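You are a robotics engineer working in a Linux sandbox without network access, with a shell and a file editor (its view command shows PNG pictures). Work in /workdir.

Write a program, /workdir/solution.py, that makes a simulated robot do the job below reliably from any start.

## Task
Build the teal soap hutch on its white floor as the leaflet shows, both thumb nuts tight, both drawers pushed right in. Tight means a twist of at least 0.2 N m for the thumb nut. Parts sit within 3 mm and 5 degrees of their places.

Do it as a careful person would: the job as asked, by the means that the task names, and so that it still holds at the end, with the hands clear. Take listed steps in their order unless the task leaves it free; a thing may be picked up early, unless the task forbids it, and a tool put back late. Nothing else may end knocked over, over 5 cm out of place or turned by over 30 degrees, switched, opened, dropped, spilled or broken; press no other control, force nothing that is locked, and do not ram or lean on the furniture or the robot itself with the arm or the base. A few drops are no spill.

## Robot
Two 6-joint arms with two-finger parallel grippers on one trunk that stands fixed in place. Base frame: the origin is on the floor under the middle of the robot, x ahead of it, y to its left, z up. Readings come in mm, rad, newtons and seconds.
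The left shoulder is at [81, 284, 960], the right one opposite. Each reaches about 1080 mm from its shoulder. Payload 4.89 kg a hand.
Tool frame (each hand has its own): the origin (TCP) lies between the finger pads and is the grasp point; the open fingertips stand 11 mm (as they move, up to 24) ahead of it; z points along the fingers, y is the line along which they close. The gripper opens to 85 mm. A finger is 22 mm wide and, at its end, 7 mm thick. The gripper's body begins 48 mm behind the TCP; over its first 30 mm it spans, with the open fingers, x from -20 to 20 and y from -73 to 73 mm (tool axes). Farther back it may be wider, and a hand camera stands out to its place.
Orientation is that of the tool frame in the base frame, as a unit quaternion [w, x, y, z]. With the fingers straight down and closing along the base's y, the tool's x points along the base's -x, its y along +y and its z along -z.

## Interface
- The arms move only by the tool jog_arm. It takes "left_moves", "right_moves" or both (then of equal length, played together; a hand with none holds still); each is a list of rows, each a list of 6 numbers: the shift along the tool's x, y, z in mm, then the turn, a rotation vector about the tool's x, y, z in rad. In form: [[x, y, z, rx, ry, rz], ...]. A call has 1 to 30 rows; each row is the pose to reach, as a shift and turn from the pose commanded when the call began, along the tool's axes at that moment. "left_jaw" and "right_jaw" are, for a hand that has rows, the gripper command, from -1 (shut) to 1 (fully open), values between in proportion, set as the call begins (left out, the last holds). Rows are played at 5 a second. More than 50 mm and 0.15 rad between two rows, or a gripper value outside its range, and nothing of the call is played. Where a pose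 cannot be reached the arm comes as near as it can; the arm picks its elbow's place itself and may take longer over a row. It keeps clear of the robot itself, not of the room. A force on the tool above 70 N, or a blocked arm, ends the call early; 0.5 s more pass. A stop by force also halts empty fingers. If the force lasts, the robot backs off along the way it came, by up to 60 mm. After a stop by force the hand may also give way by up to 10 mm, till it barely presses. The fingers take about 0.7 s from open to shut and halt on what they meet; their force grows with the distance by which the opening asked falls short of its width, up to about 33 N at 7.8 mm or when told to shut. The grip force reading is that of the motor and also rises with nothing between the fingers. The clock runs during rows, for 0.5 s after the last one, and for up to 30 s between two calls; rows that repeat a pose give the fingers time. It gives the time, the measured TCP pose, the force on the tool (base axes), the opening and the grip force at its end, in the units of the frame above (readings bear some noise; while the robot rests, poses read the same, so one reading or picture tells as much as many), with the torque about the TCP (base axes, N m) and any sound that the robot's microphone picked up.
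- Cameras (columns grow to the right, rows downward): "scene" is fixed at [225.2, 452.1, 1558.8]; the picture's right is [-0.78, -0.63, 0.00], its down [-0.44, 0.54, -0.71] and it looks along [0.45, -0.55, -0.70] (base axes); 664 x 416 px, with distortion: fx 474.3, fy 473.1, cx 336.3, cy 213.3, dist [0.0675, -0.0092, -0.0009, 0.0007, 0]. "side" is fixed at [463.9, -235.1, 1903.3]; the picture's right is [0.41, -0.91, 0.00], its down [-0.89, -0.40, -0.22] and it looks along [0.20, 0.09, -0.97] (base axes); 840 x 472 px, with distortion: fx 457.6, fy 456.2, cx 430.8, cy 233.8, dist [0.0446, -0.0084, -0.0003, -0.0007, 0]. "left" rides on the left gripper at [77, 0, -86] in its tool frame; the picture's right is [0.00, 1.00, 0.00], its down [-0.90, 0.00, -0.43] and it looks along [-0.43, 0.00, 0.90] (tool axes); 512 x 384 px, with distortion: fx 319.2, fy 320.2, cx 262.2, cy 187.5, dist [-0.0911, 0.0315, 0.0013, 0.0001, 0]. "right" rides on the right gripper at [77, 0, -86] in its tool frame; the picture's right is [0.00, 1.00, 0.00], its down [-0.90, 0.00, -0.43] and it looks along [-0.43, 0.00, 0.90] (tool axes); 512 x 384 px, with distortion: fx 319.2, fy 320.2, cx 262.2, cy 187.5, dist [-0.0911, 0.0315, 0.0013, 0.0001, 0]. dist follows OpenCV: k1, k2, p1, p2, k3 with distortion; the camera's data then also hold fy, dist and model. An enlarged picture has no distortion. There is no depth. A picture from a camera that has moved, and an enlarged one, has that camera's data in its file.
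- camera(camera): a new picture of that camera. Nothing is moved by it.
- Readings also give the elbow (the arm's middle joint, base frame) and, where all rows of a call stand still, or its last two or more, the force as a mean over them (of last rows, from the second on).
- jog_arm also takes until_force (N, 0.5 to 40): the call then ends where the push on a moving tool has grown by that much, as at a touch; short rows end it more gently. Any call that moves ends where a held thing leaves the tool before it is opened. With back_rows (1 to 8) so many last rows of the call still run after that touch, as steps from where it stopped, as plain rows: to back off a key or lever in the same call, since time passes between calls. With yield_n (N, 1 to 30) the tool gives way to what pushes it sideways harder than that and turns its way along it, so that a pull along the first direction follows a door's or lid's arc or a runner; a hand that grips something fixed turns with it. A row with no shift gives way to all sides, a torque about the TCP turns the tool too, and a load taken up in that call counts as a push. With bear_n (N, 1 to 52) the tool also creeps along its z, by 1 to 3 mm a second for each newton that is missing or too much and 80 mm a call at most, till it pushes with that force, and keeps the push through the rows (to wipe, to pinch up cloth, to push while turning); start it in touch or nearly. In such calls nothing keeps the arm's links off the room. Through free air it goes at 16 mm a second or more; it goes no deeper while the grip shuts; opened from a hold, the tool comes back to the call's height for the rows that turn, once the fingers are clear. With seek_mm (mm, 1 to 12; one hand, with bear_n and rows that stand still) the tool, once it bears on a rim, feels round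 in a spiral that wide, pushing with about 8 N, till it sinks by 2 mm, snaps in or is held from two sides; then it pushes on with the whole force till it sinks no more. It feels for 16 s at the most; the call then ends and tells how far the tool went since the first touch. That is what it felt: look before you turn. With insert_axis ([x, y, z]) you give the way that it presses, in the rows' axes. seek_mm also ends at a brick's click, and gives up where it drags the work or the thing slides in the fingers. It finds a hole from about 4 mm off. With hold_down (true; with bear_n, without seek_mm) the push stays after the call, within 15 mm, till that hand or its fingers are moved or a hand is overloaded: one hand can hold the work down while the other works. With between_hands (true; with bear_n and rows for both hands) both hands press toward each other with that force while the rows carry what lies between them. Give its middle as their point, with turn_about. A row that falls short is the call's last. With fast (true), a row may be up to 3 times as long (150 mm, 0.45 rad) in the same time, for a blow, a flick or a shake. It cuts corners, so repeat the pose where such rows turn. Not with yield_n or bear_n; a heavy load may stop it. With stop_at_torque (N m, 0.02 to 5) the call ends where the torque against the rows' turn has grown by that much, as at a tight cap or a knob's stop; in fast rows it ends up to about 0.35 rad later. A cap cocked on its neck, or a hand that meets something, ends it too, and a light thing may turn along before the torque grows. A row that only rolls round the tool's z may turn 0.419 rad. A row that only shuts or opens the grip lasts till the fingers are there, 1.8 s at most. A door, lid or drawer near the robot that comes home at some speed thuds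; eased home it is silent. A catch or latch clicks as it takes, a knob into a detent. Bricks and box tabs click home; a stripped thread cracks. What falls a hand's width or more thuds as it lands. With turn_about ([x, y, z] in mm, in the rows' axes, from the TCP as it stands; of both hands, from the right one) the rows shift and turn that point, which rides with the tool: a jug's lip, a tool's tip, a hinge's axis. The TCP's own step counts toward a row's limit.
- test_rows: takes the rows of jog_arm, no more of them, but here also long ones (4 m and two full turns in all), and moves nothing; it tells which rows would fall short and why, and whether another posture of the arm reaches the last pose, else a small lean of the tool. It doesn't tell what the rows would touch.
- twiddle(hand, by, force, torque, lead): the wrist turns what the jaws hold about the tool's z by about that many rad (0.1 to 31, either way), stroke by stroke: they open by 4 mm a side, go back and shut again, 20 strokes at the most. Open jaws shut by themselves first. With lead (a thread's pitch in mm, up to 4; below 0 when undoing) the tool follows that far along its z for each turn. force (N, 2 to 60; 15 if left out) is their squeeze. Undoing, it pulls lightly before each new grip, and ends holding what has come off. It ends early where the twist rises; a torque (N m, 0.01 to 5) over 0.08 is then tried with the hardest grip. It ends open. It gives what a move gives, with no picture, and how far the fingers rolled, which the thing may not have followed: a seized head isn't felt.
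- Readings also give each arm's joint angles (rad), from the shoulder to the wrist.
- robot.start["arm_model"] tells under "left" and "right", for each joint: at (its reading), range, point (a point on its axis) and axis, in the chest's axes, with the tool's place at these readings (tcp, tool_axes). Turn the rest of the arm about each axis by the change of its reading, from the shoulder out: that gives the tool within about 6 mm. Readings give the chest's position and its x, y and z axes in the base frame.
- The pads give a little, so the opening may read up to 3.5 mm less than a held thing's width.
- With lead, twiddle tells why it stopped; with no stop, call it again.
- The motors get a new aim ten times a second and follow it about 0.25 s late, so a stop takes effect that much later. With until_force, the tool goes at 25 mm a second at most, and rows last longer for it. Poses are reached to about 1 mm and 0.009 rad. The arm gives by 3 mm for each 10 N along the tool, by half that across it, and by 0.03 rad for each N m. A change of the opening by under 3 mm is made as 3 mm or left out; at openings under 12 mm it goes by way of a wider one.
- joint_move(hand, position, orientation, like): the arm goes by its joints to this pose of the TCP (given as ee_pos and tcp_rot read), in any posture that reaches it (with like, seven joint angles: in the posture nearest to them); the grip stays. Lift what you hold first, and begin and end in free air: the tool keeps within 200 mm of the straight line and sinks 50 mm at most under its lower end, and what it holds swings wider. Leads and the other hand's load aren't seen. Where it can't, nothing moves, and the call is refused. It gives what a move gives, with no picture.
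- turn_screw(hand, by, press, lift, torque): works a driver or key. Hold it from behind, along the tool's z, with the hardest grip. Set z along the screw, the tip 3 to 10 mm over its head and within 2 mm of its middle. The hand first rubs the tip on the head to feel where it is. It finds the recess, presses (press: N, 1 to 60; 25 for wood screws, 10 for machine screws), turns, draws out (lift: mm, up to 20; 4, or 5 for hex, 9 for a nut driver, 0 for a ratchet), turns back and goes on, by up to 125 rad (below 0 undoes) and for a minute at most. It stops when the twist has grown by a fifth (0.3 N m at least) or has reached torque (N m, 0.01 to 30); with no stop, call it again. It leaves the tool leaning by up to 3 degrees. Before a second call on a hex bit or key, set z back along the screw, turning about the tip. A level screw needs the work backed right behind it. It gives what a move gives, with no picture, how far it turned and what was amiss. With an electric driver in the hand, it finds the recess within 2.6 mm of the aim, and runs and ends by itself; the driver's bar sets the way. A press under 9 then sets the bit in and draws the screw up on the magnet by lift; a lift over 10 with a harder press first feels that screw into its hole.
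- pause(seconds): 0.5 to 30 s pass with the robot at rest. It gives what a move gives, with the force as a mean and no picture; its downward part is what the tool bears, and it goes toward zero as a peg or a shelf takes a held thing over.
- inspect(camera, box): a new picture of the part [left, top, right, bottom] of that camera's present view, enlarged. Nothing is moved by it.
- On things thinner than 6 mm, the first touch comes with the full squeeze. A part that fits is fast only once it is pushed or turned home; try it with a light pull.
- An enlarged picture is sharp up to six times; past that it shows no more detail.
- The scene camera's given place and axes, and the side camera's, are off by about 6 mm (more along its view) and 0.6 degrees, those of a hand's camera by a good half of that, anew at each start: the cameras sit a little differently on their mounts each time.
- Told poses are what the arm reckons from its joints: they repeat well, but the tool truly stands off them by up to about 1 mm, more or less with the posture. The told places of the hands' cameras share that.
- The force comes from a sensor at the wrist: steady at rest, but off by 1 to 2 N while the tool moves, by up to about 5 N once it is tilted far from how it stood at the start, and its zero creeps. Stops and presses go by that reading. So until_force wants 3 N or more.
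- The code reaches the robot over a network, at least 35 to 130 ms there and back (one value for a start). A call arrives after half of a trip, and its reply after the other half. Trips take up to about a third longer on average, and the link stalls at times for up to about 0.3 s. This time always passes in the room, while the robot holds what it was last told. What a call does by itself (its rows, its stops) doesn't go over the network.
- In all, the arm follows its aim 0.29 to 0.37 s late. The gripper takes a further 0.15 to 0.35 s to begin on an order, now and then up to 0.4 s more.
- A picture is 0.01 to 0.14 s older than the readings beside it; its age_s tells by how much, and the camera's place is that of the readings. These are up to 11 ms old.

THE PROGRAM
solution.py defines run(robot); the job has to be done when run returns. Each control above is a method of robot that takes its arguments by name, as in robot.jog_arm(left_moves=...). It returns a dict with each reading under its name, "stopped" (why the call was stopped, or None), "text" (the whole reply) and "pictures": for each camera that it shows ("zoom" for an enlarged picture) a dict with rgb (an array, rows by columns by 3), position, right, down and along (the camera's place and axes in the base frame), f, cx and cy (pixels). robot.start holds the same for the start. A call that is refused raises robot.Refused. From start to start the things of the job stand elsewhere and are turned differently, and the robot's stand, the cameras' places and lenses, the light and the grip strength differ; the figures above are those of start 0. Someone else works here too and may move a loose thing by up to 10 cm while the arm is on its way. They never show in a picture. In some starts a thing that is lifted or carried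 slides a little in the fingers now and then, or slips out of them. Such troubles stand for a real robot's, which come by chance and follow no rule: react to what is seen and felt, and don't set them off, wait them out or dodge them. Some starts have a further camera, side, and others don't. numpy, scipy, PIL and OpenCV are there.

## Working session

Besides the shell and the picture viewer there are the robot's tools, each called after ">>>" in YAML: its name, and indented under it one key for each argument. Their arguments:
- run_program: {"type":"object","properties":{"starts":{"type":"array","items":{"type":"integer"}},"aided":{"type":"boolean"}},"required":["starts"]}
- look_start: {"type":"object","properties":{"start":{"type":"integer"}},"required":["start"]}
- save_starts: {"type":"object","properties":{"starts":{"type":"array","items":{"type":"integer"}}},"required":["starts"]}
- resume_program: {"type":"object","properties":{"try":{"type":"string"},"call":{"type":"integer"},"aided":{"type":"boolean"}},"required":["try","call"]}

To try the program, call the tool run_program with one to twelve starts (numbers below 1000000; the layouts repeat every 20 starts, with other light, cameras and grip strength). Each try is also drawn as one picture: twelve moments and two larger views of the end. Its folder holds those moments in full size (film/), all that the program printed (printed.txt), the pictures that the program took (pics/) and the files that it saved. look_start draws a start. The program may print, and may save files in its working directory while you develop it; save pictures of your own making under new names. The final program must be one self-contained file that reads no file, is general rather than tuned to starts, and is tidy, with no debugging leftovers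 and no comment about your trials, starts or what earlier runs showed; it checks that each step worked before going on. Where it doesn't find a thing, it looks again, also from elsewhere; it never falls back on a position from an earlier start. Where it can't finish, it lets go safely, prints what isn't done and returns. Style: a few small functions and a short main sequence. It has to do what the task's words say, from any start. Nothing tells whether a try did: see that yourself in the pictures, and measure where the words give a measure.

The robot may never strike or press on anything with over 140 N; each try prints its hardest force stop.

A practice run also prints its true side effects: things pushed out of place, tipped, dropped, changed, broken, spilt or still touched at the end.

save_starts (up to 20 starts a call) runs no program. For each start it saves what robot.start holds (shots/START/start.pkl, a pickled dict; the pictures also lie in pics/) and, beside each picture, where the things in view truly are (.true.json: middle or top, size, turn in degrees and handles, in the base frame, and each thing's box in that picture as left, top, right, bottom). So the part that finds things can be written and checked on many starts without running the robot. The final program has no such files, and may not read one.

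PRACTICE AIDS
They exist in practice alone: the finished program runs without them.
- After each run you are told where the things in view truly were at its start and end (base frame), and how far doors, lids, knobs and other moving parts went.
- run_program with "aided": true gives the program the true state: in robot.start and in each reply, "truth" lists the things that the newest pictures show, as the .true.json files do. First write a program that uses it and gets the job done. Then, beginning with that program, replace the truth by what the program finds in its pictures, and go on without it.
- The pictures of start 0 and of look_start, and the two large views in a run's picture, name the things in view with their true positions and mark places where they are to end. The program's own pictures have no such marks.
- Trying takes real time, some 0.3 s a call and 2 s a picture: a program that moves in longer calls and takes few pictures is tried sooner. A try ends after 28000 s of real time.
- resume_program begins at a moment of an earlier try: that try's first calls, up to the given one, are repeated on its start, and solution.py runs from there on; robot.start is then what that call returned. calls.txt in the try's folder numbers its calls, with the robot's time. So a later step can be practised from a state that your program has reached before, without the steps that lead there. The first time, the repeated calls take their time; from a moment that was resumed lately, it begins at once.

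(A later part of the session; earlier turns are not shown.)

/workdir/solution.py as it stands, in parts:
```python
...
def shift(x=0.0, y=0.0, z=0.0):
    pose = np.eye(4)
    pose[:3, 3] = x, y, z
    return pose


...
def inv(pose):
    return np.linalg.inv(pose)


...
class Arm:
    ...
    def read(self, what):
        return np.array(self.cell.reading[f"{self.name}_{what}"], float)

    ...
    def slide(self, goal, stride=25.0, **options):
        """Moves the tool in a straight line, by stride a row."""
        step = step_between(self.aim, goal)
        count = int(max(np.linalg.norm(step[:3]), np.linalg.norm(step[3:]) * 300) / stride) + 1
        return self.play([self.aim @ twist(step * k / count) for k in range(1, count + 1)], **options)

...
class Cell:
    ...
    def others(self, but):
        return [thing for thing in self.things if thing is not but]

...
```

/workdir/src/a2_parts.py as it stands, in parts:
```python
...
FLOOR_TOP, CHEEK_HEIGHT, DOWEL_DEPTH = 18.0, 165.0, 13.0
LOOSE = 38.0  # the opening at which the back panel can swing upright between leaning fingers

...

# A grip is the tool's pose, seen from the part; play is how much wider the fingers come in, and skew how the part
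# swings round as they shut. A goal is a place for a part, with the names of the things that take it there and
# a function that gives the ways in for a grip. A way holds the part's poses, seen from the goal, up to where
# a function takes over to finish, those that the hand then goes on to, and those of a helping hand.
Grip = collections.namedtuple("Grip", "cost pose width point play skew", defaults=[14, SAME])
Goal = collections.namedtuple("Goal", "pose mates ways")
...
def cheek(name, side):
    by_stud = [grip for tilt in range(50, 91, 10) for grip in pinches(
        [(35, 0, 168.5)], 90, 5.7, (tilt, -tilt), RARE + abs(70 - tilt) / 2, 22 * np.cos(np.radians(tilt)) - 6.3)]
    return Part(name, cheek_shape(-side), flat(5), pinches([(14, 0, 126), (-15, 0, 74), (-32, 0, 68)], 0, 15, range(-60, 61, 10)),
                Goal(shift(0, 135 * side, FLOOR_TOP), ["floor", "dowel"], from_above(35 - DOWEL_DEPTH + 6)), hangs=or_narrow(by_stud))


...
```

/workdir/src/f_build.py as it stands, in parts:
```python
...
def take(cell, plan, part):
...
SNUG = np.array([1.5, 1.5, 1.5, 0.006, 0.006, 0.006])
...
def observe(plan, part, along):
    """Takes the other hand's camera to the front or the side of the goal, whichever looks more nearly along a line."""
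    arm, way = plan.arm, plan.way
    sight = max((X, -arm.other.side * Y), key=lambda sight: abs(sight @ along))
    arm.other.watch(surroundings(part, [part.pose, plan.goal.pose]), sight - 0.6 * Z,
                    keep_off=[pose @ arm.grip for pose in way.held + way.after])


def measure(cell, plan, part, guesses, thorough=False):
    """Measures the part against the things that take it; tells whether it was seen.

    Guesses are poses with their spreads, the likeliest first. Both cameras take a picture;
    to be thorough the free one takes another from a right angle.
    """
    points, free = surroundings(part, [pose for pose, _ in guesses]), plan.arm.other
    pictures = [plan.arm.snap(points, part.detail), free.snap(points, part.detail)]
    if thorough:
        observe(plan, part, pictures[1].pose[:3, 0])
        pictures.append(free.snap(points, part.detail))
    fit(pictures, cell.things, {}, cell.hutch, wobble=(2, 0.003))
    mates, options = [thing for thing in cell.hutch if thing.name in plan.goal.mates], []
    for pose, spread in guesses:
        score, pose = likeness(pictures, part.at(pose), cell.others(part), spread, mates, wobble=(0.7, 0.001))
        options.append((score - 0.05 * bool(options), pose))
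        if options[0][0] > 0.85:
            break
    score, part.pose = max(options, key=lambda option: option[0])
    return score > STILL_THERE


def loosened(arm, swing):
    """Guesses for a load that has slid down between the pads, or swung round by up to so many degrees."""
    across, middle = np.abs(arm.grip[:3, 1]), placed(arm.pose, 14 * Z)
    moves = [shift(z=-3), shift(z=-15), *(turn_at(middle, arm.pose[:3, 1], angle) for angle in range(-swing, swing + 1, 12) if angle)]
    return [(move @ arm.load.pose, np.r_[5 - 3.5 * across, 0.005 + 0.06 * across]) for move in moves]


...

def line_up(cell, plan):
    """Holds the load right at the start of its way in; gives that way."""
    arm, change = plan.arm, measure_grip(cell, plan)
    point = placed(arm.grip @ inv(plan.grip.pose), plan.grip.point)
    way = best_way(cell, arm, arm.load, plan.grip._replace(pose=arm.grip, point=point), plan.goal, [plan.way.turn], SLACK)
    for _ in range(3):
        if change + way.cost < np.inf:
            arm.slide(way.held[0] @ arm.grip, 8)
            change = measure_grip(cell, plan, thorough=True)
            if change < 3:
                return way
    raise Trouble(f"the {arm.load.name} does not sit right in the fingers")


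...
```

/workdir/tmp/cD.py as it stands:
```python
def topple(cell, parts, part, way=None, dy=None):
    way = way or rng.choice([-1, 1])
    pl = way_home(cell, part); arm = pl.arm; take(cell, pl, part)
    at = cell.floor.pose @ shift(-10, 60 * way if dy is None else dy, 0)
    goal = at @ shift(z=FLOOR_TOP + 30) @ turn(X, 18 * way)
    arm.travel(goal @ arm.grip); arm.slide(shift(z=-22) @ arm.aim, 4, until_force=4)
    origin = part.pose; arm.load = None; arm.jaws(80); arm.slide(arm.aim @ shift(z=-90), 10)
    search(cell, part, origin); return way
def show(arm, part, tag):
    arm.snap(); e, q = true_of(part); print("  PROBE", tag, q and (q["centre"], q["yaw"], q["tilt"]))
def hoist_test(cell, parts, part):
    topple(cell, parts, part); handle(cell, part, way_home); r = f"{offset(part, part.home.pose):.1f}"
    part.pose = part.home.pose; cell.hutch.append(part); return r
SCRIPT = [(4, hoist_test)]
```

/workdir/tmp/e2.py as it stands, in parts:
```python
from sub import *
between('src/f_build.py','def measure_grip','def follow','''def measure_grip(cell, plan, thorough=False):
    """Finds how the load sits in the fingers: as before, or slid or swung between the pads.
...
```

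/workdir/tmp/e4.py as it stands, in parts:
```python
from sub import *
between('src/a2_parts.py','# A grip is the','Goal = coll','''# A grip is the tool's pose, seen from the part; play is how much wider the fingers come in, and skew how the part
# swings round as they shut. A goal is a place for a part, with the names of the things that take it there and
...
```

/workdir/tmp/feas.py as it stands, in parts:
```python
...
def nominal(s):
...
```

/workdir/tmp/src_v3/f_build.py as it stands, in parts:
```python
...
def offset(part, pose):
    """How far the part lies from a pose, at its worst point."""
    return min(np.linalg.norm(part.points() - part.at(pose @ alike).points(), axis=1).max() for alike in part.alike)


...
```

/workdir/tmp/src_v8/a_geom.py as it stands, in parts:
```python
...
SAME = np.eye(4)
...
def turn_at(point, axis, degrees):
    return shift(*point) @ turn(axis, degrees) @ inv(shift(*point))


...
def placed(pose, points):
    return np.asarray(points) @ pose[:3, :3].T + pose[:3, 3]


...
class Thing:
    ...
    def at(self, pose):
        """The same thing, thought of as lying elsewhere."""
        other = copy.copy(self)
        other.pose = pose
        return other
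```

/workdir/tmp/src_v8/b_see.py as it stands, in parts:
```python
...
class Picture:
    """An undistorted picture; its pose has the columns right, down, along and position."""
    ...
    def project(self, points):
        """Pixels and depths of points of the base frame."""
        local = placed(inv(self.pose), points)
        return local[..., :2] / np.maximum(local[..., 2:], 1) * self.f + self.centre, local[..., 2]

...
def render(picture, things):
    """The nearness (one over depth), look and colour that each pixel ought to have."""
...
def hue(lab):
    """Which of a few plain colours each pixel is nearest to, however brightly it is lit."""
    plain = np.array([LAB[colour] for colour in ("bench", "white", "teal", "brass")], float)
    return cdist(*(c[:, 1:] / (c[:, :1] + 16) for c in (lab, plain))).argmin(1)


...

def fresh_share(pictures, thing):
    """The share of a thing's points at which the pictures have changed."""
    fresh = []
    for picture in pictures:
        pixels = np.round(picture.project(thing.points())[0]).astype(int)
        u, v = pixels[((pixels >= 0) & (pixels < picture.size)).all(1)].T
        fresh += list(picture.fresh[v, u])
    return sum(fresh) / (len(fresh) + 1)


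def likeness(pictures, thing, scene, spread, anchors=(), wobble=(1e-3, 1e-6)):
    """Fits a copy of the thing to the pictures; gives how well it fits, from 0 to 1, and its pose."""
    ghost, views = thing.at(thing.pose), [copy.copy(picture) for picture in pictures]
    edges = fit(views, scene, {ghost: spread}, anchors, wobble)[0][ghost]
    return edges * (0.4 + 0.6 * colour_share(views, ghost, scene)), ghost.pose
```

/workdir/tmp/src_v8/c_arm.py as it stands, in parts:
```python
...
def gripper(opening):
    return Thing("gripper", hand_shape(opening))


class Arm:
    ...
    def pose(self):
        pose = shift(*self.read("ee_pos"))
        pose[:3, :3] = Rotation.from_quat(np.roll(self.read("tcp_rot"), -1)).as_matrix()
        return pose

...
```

```bash
cd /workdir; sed -n '/^def render/,/^def outline/p' src/b_see.py; cd tmp; cat > h1.py <<'E'
from d2 import *
import cv2
def load(run,n):
    d=pickle.load(open(f'/workdir/runs/{run}/snap{n:04d}.pkl','rb')); P=d['pose']
    p=Picture(dict(f=d['f'],cx=d['centre'][0],cy=d['centre'][1],position=P[:3,3],right=P[:3,0],down=P[:3,1],along=P[:3,2],rgb=cv2.imdecode(d['png'],1)),SAME)
    p.hands=[gripper(round(o)).at(q) for o,q in d['hands']]; return p,d
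def coverage(pictures, thing):
    tot=0
    for p in pictures:
        pix=np.round(p.project(placed(thing.pose,GRID))[0]).astype(int); u,v=pix[((pix>=0)&(pix<p.size)).all(1)].T
        tot+=(hue(p.lab[v,u])==2).sum()
    return tot
def coverage2(pictures, thing):
    tot=0
    for p in pictures:
        bare=copy.copy(p); bare.hands=[]
        near,_,colour=render(bare,[thing]); mine=near>0
        tot+=(2*(hue(p.lab[mine][::7])==hue(colour[mine][::7]))-1).sum()
    return tot
for run,ns in (('032_start240',(65,66,67)),('032_start241',(63,64,66)),('032_start242',(63,64,66)),('032_start245',(63,64,66))):
    import glob
    have=sorted(int(f[-8:-4]) for f in glob.glob(f'/workdir/runs/{run}/snap*.pkl')); ns=[n for n in have if n<=ns[-1]][-3:]
    L=[load(run,n) for n in ns]; pics=[p for p,_ in L]; d=L[0][1]
    c,parts=nominal(int(run[-3:])%20); part=parts[4]; part.pose=[P for nme,P,h in d['things'] if nme=='right cheek'][0]
    tool=[q for o,q in d['hands'] if o<10][0]; q=[t for t in L[-1][1]['truth'] if t['name']=='right cheek'][0]
    stud=np.array([35,0,181.]); GRID=part.dots
    t0=time.time(); G=[(sw,sp,turn_at(placed(part.pose,stud),tool[:3,1],sw)@part.pose@turn_at(stud,Z,sp)) for sw in range(-102,103,6) for sp in range(-42,43,6)]
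    for f in (coverage,coverage2):
        t0=time.time(); S=sorted(G,key=lambda g:-f(pics,part.at(g[2])))[:5]; print(run,ns,f.__name__,f'{time.time()-t0:.1f}s',q['tilt'],q['yaw'])
        for sw,sp,P in S:
            s,Q=likeness(pics,part.at(P),[],np.array([7,7,4,.05,.02,.06]),wobble=(0.7,0.001))
            print('  ',sw,sp,f'{s:.2f}',placed(P,part.corners.mean(0))-q['centre'],placed(Q,part.corners.mean(0))-q['centre'],np.degrees(np.arccos(Q[2,2])).round(1))
E
OMP_NUM_THREADS=1 python h1.py
```

```text
def render(picture, things):
    """The nearness (one over depth), look and colour that each pixel ought to have."""
    near = np.zeros(picture.size[::-1], np.float32)
    index = np.zeros(near.shape, np.int32)
    looks, colours = [hash(("bench", 0, 0, 2))], [LAB["bench"]]
    for thing in things + picture.hands:
        view = inv(picture.pose) @ thing.pose
        for corners, normal, colour, rounded in thing.faces:
            local, facing = placed(view, corners), view[:3, :3] @ normal
            if facing @ local[0] >= 0 or local[:, 2].min() < 8:
                continue
            pixels = local[:, :2] / local[:, 2:] * picture.f + picture.centre
            low = np.maximum(pixels.min(0).astype(int), 0)
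            high = np.minimum(pixels.max(0).astype(int) + 2, picture.size)
            if (high <= low).any():
                continue
            inside = np.zeros((high - low)[::-1], np.uint8)
            cv2.fillPoly(inside, [np.round((pixels - low) * 16).astype(np.int32)], 1, shift=4)
            u, v = ((np.arange(low[k], high[k]) - picture.centre[k]) / picture.f for k in (0, 1))
            nearness = (facing[0] * u + facing[1] * v[:, None] + facing[2]) / (facing @ local[0])
            nearness = nearness.clip(1 / local[:, 2].max(), 1 / local[:, 2].min())
            window = np.s_[low[1]:high[1], low[0]:high[0]]
            front = (inside > 0) & (nearness > near[window])
            near[window][front], index[window][front] = nearness[front], len(looks)
            way = () if rounded else np.round(2 * thing.pose[:3, :3] @ normal).astype(int).tolist()
            looks.append(hash((colour, *way)))
            colours.append(LAB[colour])
    return cv2.erode(near, np.ones((3, 3))), np.array(looks)[index], np.array(colours, np.float32)[index]


def outline(picture, thing, rendering):
032_start240 [64, 65, 67] coverage 0.1s 12 -98.0
   -78 6 0.39 [-4.8 -1.9 -2. ] [-1.5  1.6  0.9] 10.0
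   -78 12 0.19 [-4.  -5.5 -1.6] [-6.7  4.   1.9] 7.7
   -84 18 0.21 [-4.4 -0.1 -2.4] [-7.3  7.7  0. ] 1.6
   -72 6 0.37 [ -3.3 -10.7  -0.6] [ 1.8  2.2 -0.3] 14.9
   -78 0 0.41 [-5.2  1.8 -2.3] [ 0.2  2.4 -2.8] 12.7
032_start240 [64, 65, 67] coverage2 10.3s 12 -98.0
   -72 -18 0.85 [-2.5  3.7 -3.5] [-0.2 -0.2 -0.8] 12.1
   -72 -12 0.85 [-3.3  0.1 -2.8] [-0.2 -0.2 -0.7] 12.1
   -66 -18 0.86 [-1.  -5.3 -2.6] [-0.1 -0.3 -0.7] 12.1
   -66 -24 0.86 [ 0.2 -1.9 -3.6] [-0.1 -0.3 -0.7] 12.1
   -72 -6 0.85 [-3.7 -3.5 -2.1] [-0.2 -0.2 -0.7] 12.1
032_start241 [63, 64, 66] coverage 0.1s 17 -81.0
   60 24 0.39 [ 1.2 14.   2.9] [-0.6  1.5  3.8] 25.2
   72 12 0.83 [-1.9  3.9 -0.2] [-0.6  0.4  0.5] 17.5
   66 18 0.83 [-0.6  9.   1.2] [-0.6  0.5  0.5] 17.5
   78 0 0.73 [-2.1  2.3 -0.6] [-0.4 -0.2  1.1] 17.6
   60 30 0.41 [ 2.  10.9  1.1] [-1.4  3.8  3.5] 23.7
032_start241 [63, 64, 66] coverage2 9.7s 17 -81.0
   72 18 0.82 [-2.   0.4 -1.3] [-0.6  0.4  0.5] 17.5
   72 24 0.83 [-1.6 -3.1 -2.4] [-0.6  0.3  0.5] 17.5
   72 12 0.83 [-1.9  3.9 -0.2] [-0.6  0.4  0.5] 17.5
   66 24 0.83 [-0.2  5.6 -0.2] [-0.6  0.4  0.5] 17.5
   66 30 0.83 [ 0.6  2.3 -1.6] [-0.5  0.4  0.5] 17.5
032_start242 [63, 64, 66] coverage 0.1s 8 -82.0
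   60 30 0.38 [ 3.3 12.1 -4. ] [0.3 2.5 2.8] 16.6
   66 24 0.80 [ 0.9  6.8 -4.7] [ 0.3  1.1 -0.3] 8.5
   60 24 0.38 [ 2.7 15.5 -2.7] [0.3 2.9 3.1] 16.7
   60 36 0.18 [ 4.3  8.8 -5.2] [ 5.2 -9.9 -7. ] 22.0
   66 18 0.79 [ 0.7 10.4 -3.7] [ 0.3  1.2 -0.3] 8.5
032_start242 [63, 64, 66] coverage2 10.2s 8 -82.0
   72 24 0.80 [-0.8 -2.  -5.7] [ 0.3  1.1 -0.3] 8.4
   72 18 0.80 [-1.   1.6 -5.1] [ 0.3  1.1 -0.2] 8.4
   78 12 0.80 [-2.6 -3.6 -5.3] [ 0.3  1.  -0.2] 8.4
   66 30 0.79 [ 1.6  3.3 -5.6] [ 0.3  1.1 -0.3] 8.5
   72 30 0.80 [-0.2 -5.6 -6.3] [ 0.3  1.  -0.3] 8.4
032_start245 [63, 64, 66] coverage 0.1s 22 -67.0
   54 42 0.22 [ 4.2 22.7  9.2] [-0.9 11.1 10. ] 42.2
   54 36 0.24 [ 2.2 25.1 11.3] [-8.9 13.7 14.1] 40.6
   72 30 0.68 [-0.1  2.7  2.5] [-1.7  2.1 -1. ] 22.2
   78 36 0.37 [ 1.1 -9.4 -0.4] [-2.7  3.4 -0.6] 19.9
   84 24 0.69 [ -1.9 -11.9   0.4] [-1.7  1.8 -1.1] 22.1
032_start245 [63, 64, 66] coverage2 9.5s 22 -67.0
   72 24 0.68 [-1.3  5.9  3.9] [-1.7  2.1 -0.9] 22.2
   72 30 0.68 [-0.1  2.7  2.5] [-1.7  2.1 -1. ] 22.2
   66 36 0.69 [1.7 8.4 3.6] [-1.7  2.2 -0.9] 22.3
   66 30 0.69 [ 0.1 11.3  5.3] [-1.7  2.2 -0.9] 22.3
   78 18 0.69 [-2.4  0.5  2.8] [-1.7  2.  -1. ] 22.2
```

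```bash
cd /workdir; python - <<'E'
def sub(p,a,b):
    s=open(p).read(); assert s.count(a)==1,(p,a,s.count(a)); open(p,'w').write(s.replace(a,b))
f='src/f_build.py'
sub('src/b_see.py','''def fresh_share(''','''def coverage(pictures, thing):
    """By how many pixels a thing covers more of its own colours than of others."""
    total = 0
    for picture in map(copy.copy, pictures):
        picture.hands = []
        near, _, colour = render(picture, [thing])
        total += (2 * (hue(picture.lab[near > 0][::7]) == hue(colour[near > 0][::7])) - 1).sum()
    return total


def fresh_share(''')
sub(f,'''    mates, options = [thing for thing in cell.hutch if thing.name in plan.goal.mates], []
''','''    if len(guesses) > 20:
        guesses = sorted(guesses, key=lambda guess: -coverage(pictures, part.at(guess[0])))[:4]
    mates, options = [thing for thing in cell.hutch if thing.name in plan.goal.mates], []
''')
sub(f,'''    Guesses are poses with their spreads, the likeliest first. Both cameras take a picture;
    to be thorough the free one takes another from a right angle.
''','''    Guesses are poses with their spreads, the likeliest first; a long list is sifted by colour. Both cameras
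    take a picture; to be thorough the free one takes another from a right angle.
''')
s=open(f).read(); a=s.index('def loosened'); b=s.index('def line_up')
s=s[:a]+'''def loosened(arm):
    """Guesses for a load that sits as it did, or has slid down between the pads, or has swung round between them."""
    across, middle = np.abs(arm.grip[:3, 1]), placed(arm.pose, 14 * Z)
    moves = [shift(z=-3), shift(z=-15), *(turn_at(middle, arm.pose[:3, 1], angle) for angle in (-36, -24, -12, 12, 24, 36))]
    return [(arm.load.pose, SNUG), *((move @ arm.load.pose, np.r_[5 - 3.5 * across, 0.005 + 0.06 * across]) for move in moves)]


def dangling(arm, most):
    """Guesses for a cheek that hangs by its stud and has swung, and spun about the stud, by up to so many degrees."""
    pose, angles = arm.load.pose, range(-most, most + 1, 6)
    return [(turn_at(placed(pose, STUD), arm.pose[:3, 1], swing) @ pose @ turn_at(STUD, Z, spin), np.array([7, 7, 4, 0.05, 0.02, 0.06]))
            for swing in angles for spin in angles if abs(spin) < 45]


def hoist(cell, plan, part):
    """Lifts a fallen cheek by its stud, and finds how it hangs."""
    arm = plan.arm
    take(cell, plan, part)
    for pose in plan.way.held:
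        arm.slide(pose @ arm.grip, 6, until_force=15)
    observe(plan, part, arm.pose[:3, 1])
    if measure(cell, plan, part, dangling(arm, 102), thorough=True):
        arm.grip = inv(part.pose) @ arm.pose


def measure_grip(cell, plan, thorough=False):
    """Finds how the load sits in the fingers. Gives by how much that has changed, which is without end if it is not seen."""
    arm, part, before = plan.arm, plan.arm.load, plan.arm.load.pose
    few, many = (dangling(arm, 24), dangling(arm, 60)) if plan.grip.swivels else (loosened(arm)[:3], loosened(arm))
    if not (measure(cell, plan, part, few, thorough) or measure(cell, plan, part, many, not thorough)):
        part.pose = before
        return np.inf
    arm.grip = inv(part.pose) @ arm.pose
    return offset(part, before)


'''+s[b:]
import re
s=re.sub(r'\n +print\("  (feet|twist|gap)".*','',s)
open(f,'w').write(s)
p='src/a2_parts.py'
sub(p,'''LOOSE = 38.0''','''STUD = np.array([35.0, 0, 181])  # where the fingers hold a cheek's stud
LOOSE = 38.0''')
sub(p,'''# A grip is the tool's pose, seen from the part; play is how much wider the fingers come in, and skew how the part
# swings round as they shut. A goal is a place for a part, with the names of the things that take it there and
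# a function that gives the ways in for a grip. A way holds the part's poses, seen from the goal, up to where
# a function takes over to finish, those that the hand then goes on to, and those of a helping hand.
Grip = collections.namedtuple("Grip", "cost pose width point play skew", defaults=[14, SAME])''',
'''# A grip is the tool's pose, seen from the part; play is how much wider the fingers come in, skew how the part
# swings round as they shut, and swivels whether it can turn freely in them. A goal is a place for a part, with the
# names of the things that take it there and a function that gives the ways in for a grip. A way holds the part's
# poses, seen from the goal, up to where a function takes over to finish, those that the hand then goes on to, and
# those of a helping hand.
Grip = collections.namedtuple("Grip", "cost pose width point play skew swivels", defaults=[14, SAME, False])''')
sub(p,'''    by_stud = [grip for tilt in range(50, 91, 10)''','''    by_stud = [grip._replace(swivels=True) for tilt in range(50, 91, 10)''')
E
grep -n 'print(' src/[a-f]*.py; python build.py dev tmp/chaos.py tmp/cD.py; python -m pyflakes solution.py 2>&1 | grep -v redefinition | head; sed -n '/^def feet_in/,/^def lower_in/p;/^def wind/,/^def screw_on/p' src/f_build.py
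```

```text
src/f_build.py:347:            print(f"Trying again: {trouble}.")
src/f_build.py:376:        print(f"Stopped: {failure}. Not done:", ", ".join(part.name for part in parts if part not in cell.hutch))
1983 lines
python3.13: No module named pyflakes
def feet_in(cell, plan):
    """Tells whether both corners of the leaning panel are seen in the grooves."""
    seen = measure_grip(cell, plan) < np.inf
    heights = placed(inv(plan.goal.pose) @ plan.arm.load.pose, plan.arm.load.corners)[:, 2]
    return seen and heights.reshape(2, 2, 2).min((0, 2)).max() < CHEEK_HEIGHT - 1.6


def lower_in(cell, plan, way):
def wind(plan, stroke, limit):
    """Turns the gripped nut by one stroke and lets go. Where the twist reaches the limit, the hand creeps on
    till that is ample or grows no more. Gives the twist that the nut then took."""
    arm, centre, twists = plan.arm, plan.goal.pose[:3, 3], []
    ample = felt_twist(arm, centre) + 2.3 * TIGHT
    if arm.play(stroke, stop_at_torque=limit):
        for count in range(14):
            arm.play([turn_at(centre, Z, -2.5) @ arm.aim] * 3)
            twists.append(felt_twist(arm, centre))
            if twists[-1] > ample or count - np.argmax(twists) > 3:
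                break
    arm.jaws(wider(plan.grip))
    return np.mean(sorted(twists)[-2:]) - felt_twist(arm, centre) if twists else 0.0


def screw_on(cell, plan, way):
```

>>> run_program:
  starts: [243,244]
  aided: true

```text
start 243: the program ran to its end; ended at 535 s after 200 calls; force stops 0; side effects: none; picture: runs/033_start243/film.png
truly, at the start (base frame, mm): hutch dowel middle [650.0, 329.0, 762.0], turned -90.0 degrees; hutch dowel middle [650.0, 293.0, 762.0], turned -90.0 degrees; hutch dowel middle [650.0, 257.0, 762.0], turned -90.0 degrees; hutch dowel middle [650.0, 221.0, 762.0], turned -90.0 degrees; left cheek middle [830.0, 266.0, 840.0], turned -90.0 degrees; right cheek middle [830.0, 204.0, 840.0], turned -90.0 degrees; back panel middle [835.0, 335.0, 826.0], turned 0.0 degrees; divided shelf middle [902.0, -423.0, 761.0], turned -90.0 degrees; token drawer middle [711.0, -325.0, 765.0], turned -90.0 degrees; token drawer middle [703.0, -494.0, 765.0], turned 73.0 degrees; gallery rod middle [845.0, 135.0, 769.0], turned 0.0 degrees; hutch roof middle [682.0, -87.0, 761.0], turned -96.0 degrees; thumb nut middle [646.0, 101.0, 748.0], turned -92.0 degrees; thumb nut middle [696.0, 205.0, 748.0], turned -141.0 degrees; hutch floor middle [850.0, -80.0, 755.0], turned -90.0 degrees
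truly, at the end (base frame, mm): hutch dowel middle [650.0, 329.0, 762.0], turned -90.0 degrees; hutch dowel middle [650.0, 293.0, 762.0], turned -90.0 degrees; hutch dowel middle [650.0, 257.0, 762.0], turned -90.0 degrees; hutch dowel middle [650.0, 221.0, 762.0], turned -90.0 degrees; left cheek middle [830.0, 266.0, 840.0], turned -90.0 degrees; right cheek middle [850.0, -211.0, 853.0], turned -90.0 degrees; back panel middle [835.0, 335.0, 826.0], turned 0.0 degrees; divided shelf middle [902.0, -423.0, 761.0], turned -90.0 degrees; token drawer middle [711.0, -325.0, 765.0], turned -90.0 degrees; token drawer middle [703.0, -494.0, 765.0], turned 73.0 degrees; gallery rod middle [845.0, 135.0, 769.0], turned 0.0 degrees; hutch roof middle [661.0, -84.0, 761.0], turned -89.0 degrees; thumb nut middle [646.0, 101.0, 748.0], turned -92.0 degrees; thumb nut middle [696.0, 205.0, 748.0], turned -141.0 degrees
                                                                                                                                                                                                                                                                                                                                                                                                                                                                                                                                                                                                                                                                                                                                                                                                                                                                                                                                                                                                                                                                                                                                                                                                                                                                                                                                                                                                                                                                                                                                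                                                                                                                                                                                                                                                                                                                                                                                                                                                                                                                                                                                                                                                                                                                                                                                                                                                                                                    
4#26:1.3 | search right c#36, jam right c#83, jam right c#97, jam right c#111, jam right c#125, jam right c#139, jam right c#153, search right c#157 real 685s

start 244: the program ran to its end; ended at 328 s after 109 calls; force stops 0; side effects: none; picture: runs/033_start244/film.png
truly, at the start (base frame, mm): hutch dowel middle [650.0, 279.0, 762.0], turned -90.0 degrees; hutch dowel middle [650.0, 243.0, 762.0], turned -90.0 degrees; hutch dowel middle [650.0, 207.0, 762.0], turned -90.0 degrees; hutch dowel middle [650.0, 171.0, 762.0], turned -90.0 degrees; left cheek middle [830.0, 216.0, 840.0], turned -90.0 degrees; right cheek middle [830.0, 154.0, 840.0], turned -90.0 degrees; back panel middle [835.0, 285.0, 826.0], turned 0.0 degrees; divided shelf middle [904.0, -456.0, 761.0], turned -89.0 degrees; token drawer middle [724.0, -388.0, 765.0], turned -89.0 degrees; token drawer middle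 [703.0, -582.0, 765.0], turned -53.0 degrees; gallery rod middle [845.0, 85.0, 769.0], turned 0.0 degrees; hutch roof middle [674.0, -123.0, 761.0], turned -95.0 degrees; thumb nut middle [631.0, 82.0, 748.0], turned -122.0 degrees; thumb nut middle [699.0, 187.0, 748.0], turned 77.0 degrees; hutch floor middle [850.0, -130.0, 755.0], turned -90.0 degrees
truly, at the end (base frame, mm): hutch dowel middle [650.0, 279.0, 762.0], turned -90.0 degrees; hutch dowel middle [650.0, 243.0, 762.0], turned -90.0 degrees; hutch dowel middle [650.0, 207.0, 762.0], turned -90.0 degrees; hutch dowel middle [650.0, 171.0, 762.0], turned -90.0 degrees; left cheek middle [830.0, 216.0, 840.0], turned -90.0 degrees; right cheek middle [849.0, -263.0, 853.0], turned -90.0 degrees; back panel middle [835.0, 285.0, 826.0], turned 0.0 degrees; divided shelf middle [904.0, -456.0, 761.0], turned -89.0 degrees; token drawer middle [724.0, -388.0, 765.0], turned -89.0 degrees; token drawer middle [703.0, -582.0, 765.0], turned -53.0 degrees; gallery rod middle [845.0, 85.0, 769.0], turned 0.0 degrees; hutch roof middle [664.0, -123.0, 761.0], turned -99.0 degrees; thumb nut middle [631.0, 82.0, 748.0], turned -122.0 degrees; thumb nut middle [699.0, 187.0, 748.0], turned 77.0 degrees
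                                                                                                                                                                                                                                                                                                                                                                                                                                                                                                                                                                                                                                                                                                                                                                                                                                                                                                                                                                                                                                                                                                                                                                                                                                                                                                                                                                                                                                                                                                                                                                                                                                                                                                                                                                                                                                                                                                                                                                                                                                                                                                                                                                                                                                                                                                                                                                                                                                                                                                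                                                            
4#26:1.6 | search right c#36 real 434s
```

```bash
cd /workdir; for s in 243 244; do echo ==== $s; grep -v '^ *$' runs/033_start$s/printed.txt | awk '/PLAN.*hoist/{f=1} f' | grep 'like \|meas#\|Trying\|PLAN\|truth\|stopped\|heard' | cut -c1-190 | head -70 | awk '/like/{printf "%s ", $2; next} {print}'; done
```

```text
==== 243
 PLAN left cost 12 w5.7 play 14 skew 0 tilt 70 [745.3 -157.1 989.6] hoist
0.65 0.75 0.75 0.76 0.76   meas#67 right cheek held err [1.0 0.2 -1.1] rel  tilt 11 yaw -100.0 vs goal [6.2 174.3 134.5 71.7 11.4 -17.4]
0.71 0.70 0.71 0.71   meas#71 right cheek held err [2.8 0.3 -1.1] rel  tilt 0 yaw -179.0 vs goal [-1.7 -15.0 73.0 -0.2 -0.1 0.8]
0.81 0.81 0.82 0.81   meas#77 right cheek held err [2.6 -0.1 -0.7] rel  tilt 0 yaw -180.0 vs goal [0.4 0.5 45.3 0.2 -0.0 -0.1]
  #80 t275 l n11 [-1.3 -0.6 33.0 -0.0 -0.0 -0.0] {'until_force': 7} -> [631.1 -41.5 955.3] F[0.1 -0.2 1.0] T[-0.01 -0.07 -0.02] o6.0 g26 stopped in row 9 (left: the force on the tool changed
0.84 0.84 0.84 0.84   meas#86 right cheek held err [2.1 -0.1 -0.8] rel  tilt 0 yaw -180.0 vs goal [-1.2 -16.0 73.2 -0.5 0.4 0.1]
0.83 0.83 0.84 0.83   meas#91 right cheek held err [2.4 -0.1 -0.8] rel  tilt 0 yaw -180.0 vs goal [-1.1 -1.5 45.2 -0.3 0.3 0.2]
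  #94 t302 l n11 [-1.2 -0.6 33.0 0.0 -0.0 0.0] {'until_force': 7} -> [631.0 -41.3 955.3] F[-0.3 0.3 1.1] T[-0.01 -0.14 0.01] o6.0 g26 stopped in row 9 (left: the force on the tool changed by
0.77 0.77 0.78 0.77   meas#100 right cheek held err [2.6 0.4 -1.4] rel  tilt 1 yaw -180.0 vs goal [0.6 -17.3 72.6 -0.3 -0.4 0.3]
0.85 0.85 0.85 0.87   meas#105 right cheek held err [2.8 0.6 -1.5] rel  tilt 0 yaw -180.0 vs goal [0.1 -0.4 44.5 0.1 -0.2 0.4]
  #108 t328 l n11 [-1.1 -0.6 33.0 0.0 0.0 -0.0] {'until_force': 7} -> [631.0 -40.4 955.3] F[-0.1 0.0 1.2] T[-0.03 -0.02 -0.01] o6.0 g26 stopped in row 9 (left: the force on the tool changed 
0.84 0.84 0.84 0.84   meas#114 right cheek held err [2.9 -0.0 -1.0] rel  tilt 0 yaw -180.0 vs goal [-1.3 -16.2 73.0 -0.4 0.3 -0.0]
0.83 0.83 0.84 0.81   meas#119 right cheek held err [2.5 -0.1 -1.0] rel  tilt 0 yaw -180.0 vs goal [-1.1 -1.3 45.1 -0.3 0.3 0.1]
  #122 t355 l n11 [-1.0 -0.6 33.0 0.0 0.0 -0.0] {'until_force': 7} -> [630.0 -42.5 955.2] F[0.0 0.3 0.4] T[-0.04 -0.09 -0.01] o6.0 g26 stopped in row 9 (left: the force on the tool changed b
0.79 0.78 0.79 0.77   meas#128 right cheek held err [2.4 0.8 -1.2] rel  tilt 1 yaw -180.0 vs goal [1.4 -16.4 71.9 -0.3 -0.5 0.1]
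0.86   meas#133 right cheek held err [3.0 0.5 -1.2] rel  tilt 0 yaw -180.0 vs goal [1.4 -0.1 44.7 0.2 -0.4 0.2]
  #136 t379 l n10 [-0.8 -0.6 33.0 -0.0 0.0 -0.0] {'until_force': 7} -> [631.8 -41.6 955.2] F[-0.3 0.8 1.5] T[-0.09 -0.03 0.02] o6.0 g27 stopped in row 9 (left: the force on the tool changed 
0.85   meas#142 right cheek held err [2.9 -0.2 -1.6] rel  tilt 0 yaw -180.0 vs goal [0.5 -17.0 73.4 -0.4 0.0 0.2]
0.84 0.85 0.82 0.85   meas#147 right cheek held err [2.7 -0.1 -0.7] rel  tilt 0 yaw -180.0 vs goal [0.8 -0.4 45.3 0.2 -0.3 -0.1]
  #150 t406 l n10 [-0.7 -0.6 33.0 -0.0 -0.0 -0.0] {'until_force': 7} -> [629.1 -41.1 955.3] F[-0.2 0.8 1.4] T[-0.09 -0.03 0.00] o6.0 g26 stopped in row 9 (left: the force on the tool changed
Trying again: the right cheek does not go in.
  #155 t416 l n26 [-1.5 -1.2 78.0 -0.0 0.0 -0.0] {'until_force': 4} -> [615.5 -42.4 954.4] F[0.0 0.4 -2.0] T[-0.10 0.01 0.00] o6.0 g26 stopped in row 22 (lef): the force on the tool changed 
  truth [([616.0, 1.0, 835.0], -179.0, 0)] mine [615.2 1.6 834.3]
==== 244
 PLAN right cost 12 w5.7 play 14 skew 0 tilt 70 [742.2 -58.6 1010.0] hoist
0.68 0.79 0.79 0.79 0.79   meas#66 right cheek held err [-1.0 0.2 -0.3] rel  tilt 14 yaw -79.0 vs goal [4.0 -175.4 146.4 -75.6 11.1 15.9]
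0.74 0.74 0.74 0.74   meas#70 right cheek held err [-1.0 0.3 -1.1] rel  tilt 0 yaw 0.0 vs goal [2.8 14.9 71.9 -0.2 -0.1 -0.4]
0.76 0.76 0.76 0.76   meas#75 right cheek held err [-0.5 -0.3 -1.6] rel  tilt 0 yaw 0.0 vs goal [0.4 -0.6 44.4 -0.2 -0.2 -0.4]
  #79 t264 r n12 [1.5 -0.2 13.9 -0.0 -0.0 0.0] {'until_force': 4} -> [729.2 -170.6 939.4] F[-0.1 -0.1 -1.0] T[0.06 -0.02 -0.01] o6.0 g27 stopped in row 4 (righ): the force on the tool change
0.76 0.76   meas#83 right cheek free err [-1.1 0.2 -0.5] rel  tilt 0 yaw 0.0 vs goal [0.4 -0.6 -0.5 0.0 0.1 0.0]
 PLAN right cost 1 w15 play 14 skew 0 tilt 10 home set_down
0.59 0.90   meas#94 right cheek held err [-2.4 0.6 -0.9] rel [-0.8 0.7 -0.6] tilt 1 yaw -90.0 vs goal [-18.0 -0.2 55.2 -0.5 -0.4 -0.3]
0.87   meas#99 right cheek held err [-1.7 0.7 -1.6] rel [-0.2 0.8 -1.3] tilt 0 yaw -90.0 vs goal [-1.4 -0.3 27.5 -0.1 0.3 -0.3]
  #103 t312 r n12 [2.4 -0.1 13.8 0.0 0.0 -0.0] {'until_force': 4} -> [863.3 -267.1 907.8] F[-0.8 0.1 0.2] T[-0.03 -0.19 0.00] o14.8 g27 stopped in row 3 (righ): the force on the tool changed
0.85 0.85   meas#107 right cheek free err [-1.8 1.2 -0.0] rel [-0.2 1.3 0.2] tilt 0 yaw -90.0 vs goal [-1.0 -0.7 -0.0 -0.0 -0.0 -0.3]
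```

```bash
cd /workdir; python - <<'E'
import pickle,glob
for run in ('032_start240','032_start242','033_start243','033_start244'):
    last=None; print(run)
    for f in sorted(glob.glob(f'runs/{run}/snap*.pkl')):
        d=pickle.load(open(f,'rb'))
        q=[(t['centre'],t['yaw']) for t in d['truth'] if t['name']=='hutch roof']
        mine=[P[:3,3].round() for n,P,h in d['things'] if n=='roof']
        if q and q!=last: print('  ',f[-8:-4],q,mine); last=q
E
grep -v '^ *$' runs/033_start243/printed.txt | sed -n '/^== 4/,/#37 /p' | cut -c1-200; grep -v '^ *$' runs/033_start243/printed.txt | grep '#7[6-9] \|#8[0-4] ' | cut -c1-220
```

```text
032_start240
   0003 [([669.0, -140.0, 761.0], -91.0)] []
   0064 [([664.0, -139.0, 761.0], -89.0)] [array([ 668., -140.,  740.])]
   0081 [([663.0, -139.0, 761.0], -89.0)] [array([ 668., -140.,  740.])]
032_start242
   0003 [([685.0, -83.0, 761.0], -89.0)] []
   0063 [([665.0, -84.0, 761.0], -96.0)] [array([685., -81., 740.])]
   0081 [([663.0, -85.0, 761.0], -96.0)] [array([685., -81., 740.])]
033_start243
   0003 [([682.0, -87.0, 761.0], -96.0)] []
   0064 [([661.0, -84.0, 761.0], -89.0)] [array([684., -87., 740.])]
033_start244
   0003 [([674.0, -123.0, 761.0], -95.0)] []
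   0063 [([664.0, -123.0, 761.0], -99.0)] [array([ 673., -122.,  740.])]
== 4 right cheek from call 26
 plan right cheek: right cost 2.5 pt [-32 0 68] tilt 40 lean 0 set_down 0.2s
 PLAN right cost 2 w15 play 14 skew 0 tilt 40 home set_down
  #27 t107 r n16 [123.6 52.7 -42.5 -35.9 -5.9 -48.1] {'right_jaw': -0.32} -> [746.6 199.7 892.4] F[1.1 -0.3 1.0] T[0.03 0.24 0.03] o29.5 g0  
  fit#28 right cheek 0.89 moved[1.0 0.4 0.1 0.1 -0.1 -0.0] cams [0.01 0.00]
     like 0.85
  #29 t108 r n1 [-0.6 0.4 22.7 -0.1 -0.2 0.1]  -> [762.0 200.1 875.1] F[-0.1 -0.2 1.5] T[0.02 0.16 0.00] o29.5 g0  
  #30 t111 r n10 [-0.0 -0.0 48.0 -0.0 -0.0 -0.0] {'until_force': 8} -> [793.3 200.9 839.0] F[0.2 -0.7 1.3] T[0.08 0.17 0.06] o29.2 g0  
  #31 t113 r n3 [0.0 0.0 -0.0 -0.0 -0.0 -0.0] {'right_jaw': -1.0} -> [793.3 200.8 838.9] F[0.5 -1.2 1.1] T[0.05 0.16 0.05] o14.8 g27  
  #32 t115 r n5 [-29.0 0.1 -34.4 -0.0 -0.0 -0.0]  -> [793.2 200.6 883.7] F[0.9 -0.7 -1.5] T[0.10 0.26 0.06] o14.8 g27  
  #33 t119 r n14 [-3.8 -310.5 11.2 13.8 -0.0 -11.7]  -> [803.0 -110.2 876.9] F[0.2 -0.6 -0.5] T[0.15 0.25 0.07] o14.8 g27  
  #34 t121 r n6 [13.5 6.8 16.0 0.0 -0.0 -0.0] {'until_force': 4} -> [802.8 -109.8 855.7] F[-0.5 -0.1 0.7] T[0.03 0.06 0.03] o14.8 g27  
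  #35 t123 r n3 [0.0 0.0 0.0 0.0 -0.0 -0.0] {'right_jaw': 0.88} -> [802.8 -109.8 855.3] F[0.4 -1.1 0.6] T[0.15 0.13 0.12] o80.5 g0  
  #36 t125 r n9 [0.0 0.0 -90.0 0.0 -0.0 -0.0]  -> [745.0 -88.9 919.8] F[0.8 -0.6 0.3] T[0.08 0.15 0.05] o80.5 g0  
  #37 t128 l n9 [-180.3 -139.9 32.0 -0.0 -1.9 0.0] {'left_jaw': 1.0} -> [613.1 330.1 1159.7] F[-0.6 0.0 0.1] T[-0.02 -0.09 0.01] o85.0 g0  
  #76 t264 r n3 [-49.7 21.5 32.9 0.0 0.0 0.0] {'right_jaw': 1.0} -> [412.5 -67.5 1074.2] F[0.2 0.3 1.0] T[-0.05 0.12 -0.04] o85.0 g0  
  fit#77 cams [3.47 0.09] [0.42 0.08] [0.67 0.05]
  fit#77 right cheek 0.87 moved[0.1 -0.3 0.1 -0.0 0.0 0.1] cams [0.71 0.01] [0.30 0.01] [0.43 0.01]
  fit#77 right cheek 0.87 moved[0.2 3.4 0.1 -0.0 0.0 -5.9] cams [0.73 0.01] [0.29 0.01] [0.43 0.01]
  fit#77 right cheek 0.87 moved[-7.5 13.2 2.2 5.5 2.2 6.0] cams [0.74 0.01] [0.25 0.01] [0.44 0.01]
  fit#77 right cheek 0.87 moved[-5.9 17.6 2.2 5.6 1.9 0.0] cams [0.76 0.01] [0.25 0.01] [0.44 0.01]
  meas#77 right cheek held err [2.6 -0.1 -0.7] rel  tilt 0 yaw -180.0 vs goal [0.4 0.5 45.3 0.2 -0.0 -0.1]
  #78 t270 l n1 [-0.1 0.2 0.1 0.0 -0.0 0.1] {'until_force': 7} -> [630.8 -41.7 986.2] F[-0.6 0.0 -1.6] T[-0.04 -0.08 0.00] o6.0 g26  
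  #79 t272 l n10 [-0.5 -0.2 12.0 -0.0 -0.0 -0.0] {'until_force': 7} -> [630.7 -41.3 973.6] F[-0.2 -0.2 -1.2] T[-0.03 -0.04 0.01] o6.0 g26  
  #80 t275 l n11 [-1.3 -0.6 33.0 -0.0 -0.0 -0.0] {'until_force': 7} -> [631.1 -41.5 955.3] F[0.1 -0.2 1.0] T[-0.01 -0.07 -0.02] o6.0 g26 stopped in row 9 (left: the force on the tool changed by as much as w 
  #81 t276 l n3 [0.7 0.6 -18.6 -0.2 0.3 -0.1]  -> [630.9 -41.4 973.5] F[-0.3 -0.1 -1.8] T[-0.02 -0.04 -0.01] o6.0 g26  
  #82 t277 l n2 [0.5 0.2 -12.0 0.0 -0.0 0.0]  -> [630.6 -41.4 985.8] F[-0.2 0.1 -1.7] T[-0.06 -0.03 0.00] o6.0 g27  
  #83 t278 l n1 [0.1 -0.2 -0.1 -0.0 0.0 -0.1]  -> [630.6 -41.4 985.8] F[-0.2 0.2 -1.7] T[-0.08 -0.03 0.00] o6.0 g26  
  #84 t280 l n4 [15.3 5.4 -27.3 -0.0 0.0 -0.0]  -> [615.9 -41.6 1013.9] F[-0.3 0.1 -1.8] T[-0.05 -0.03 -0.01] o6.0 g26  
```

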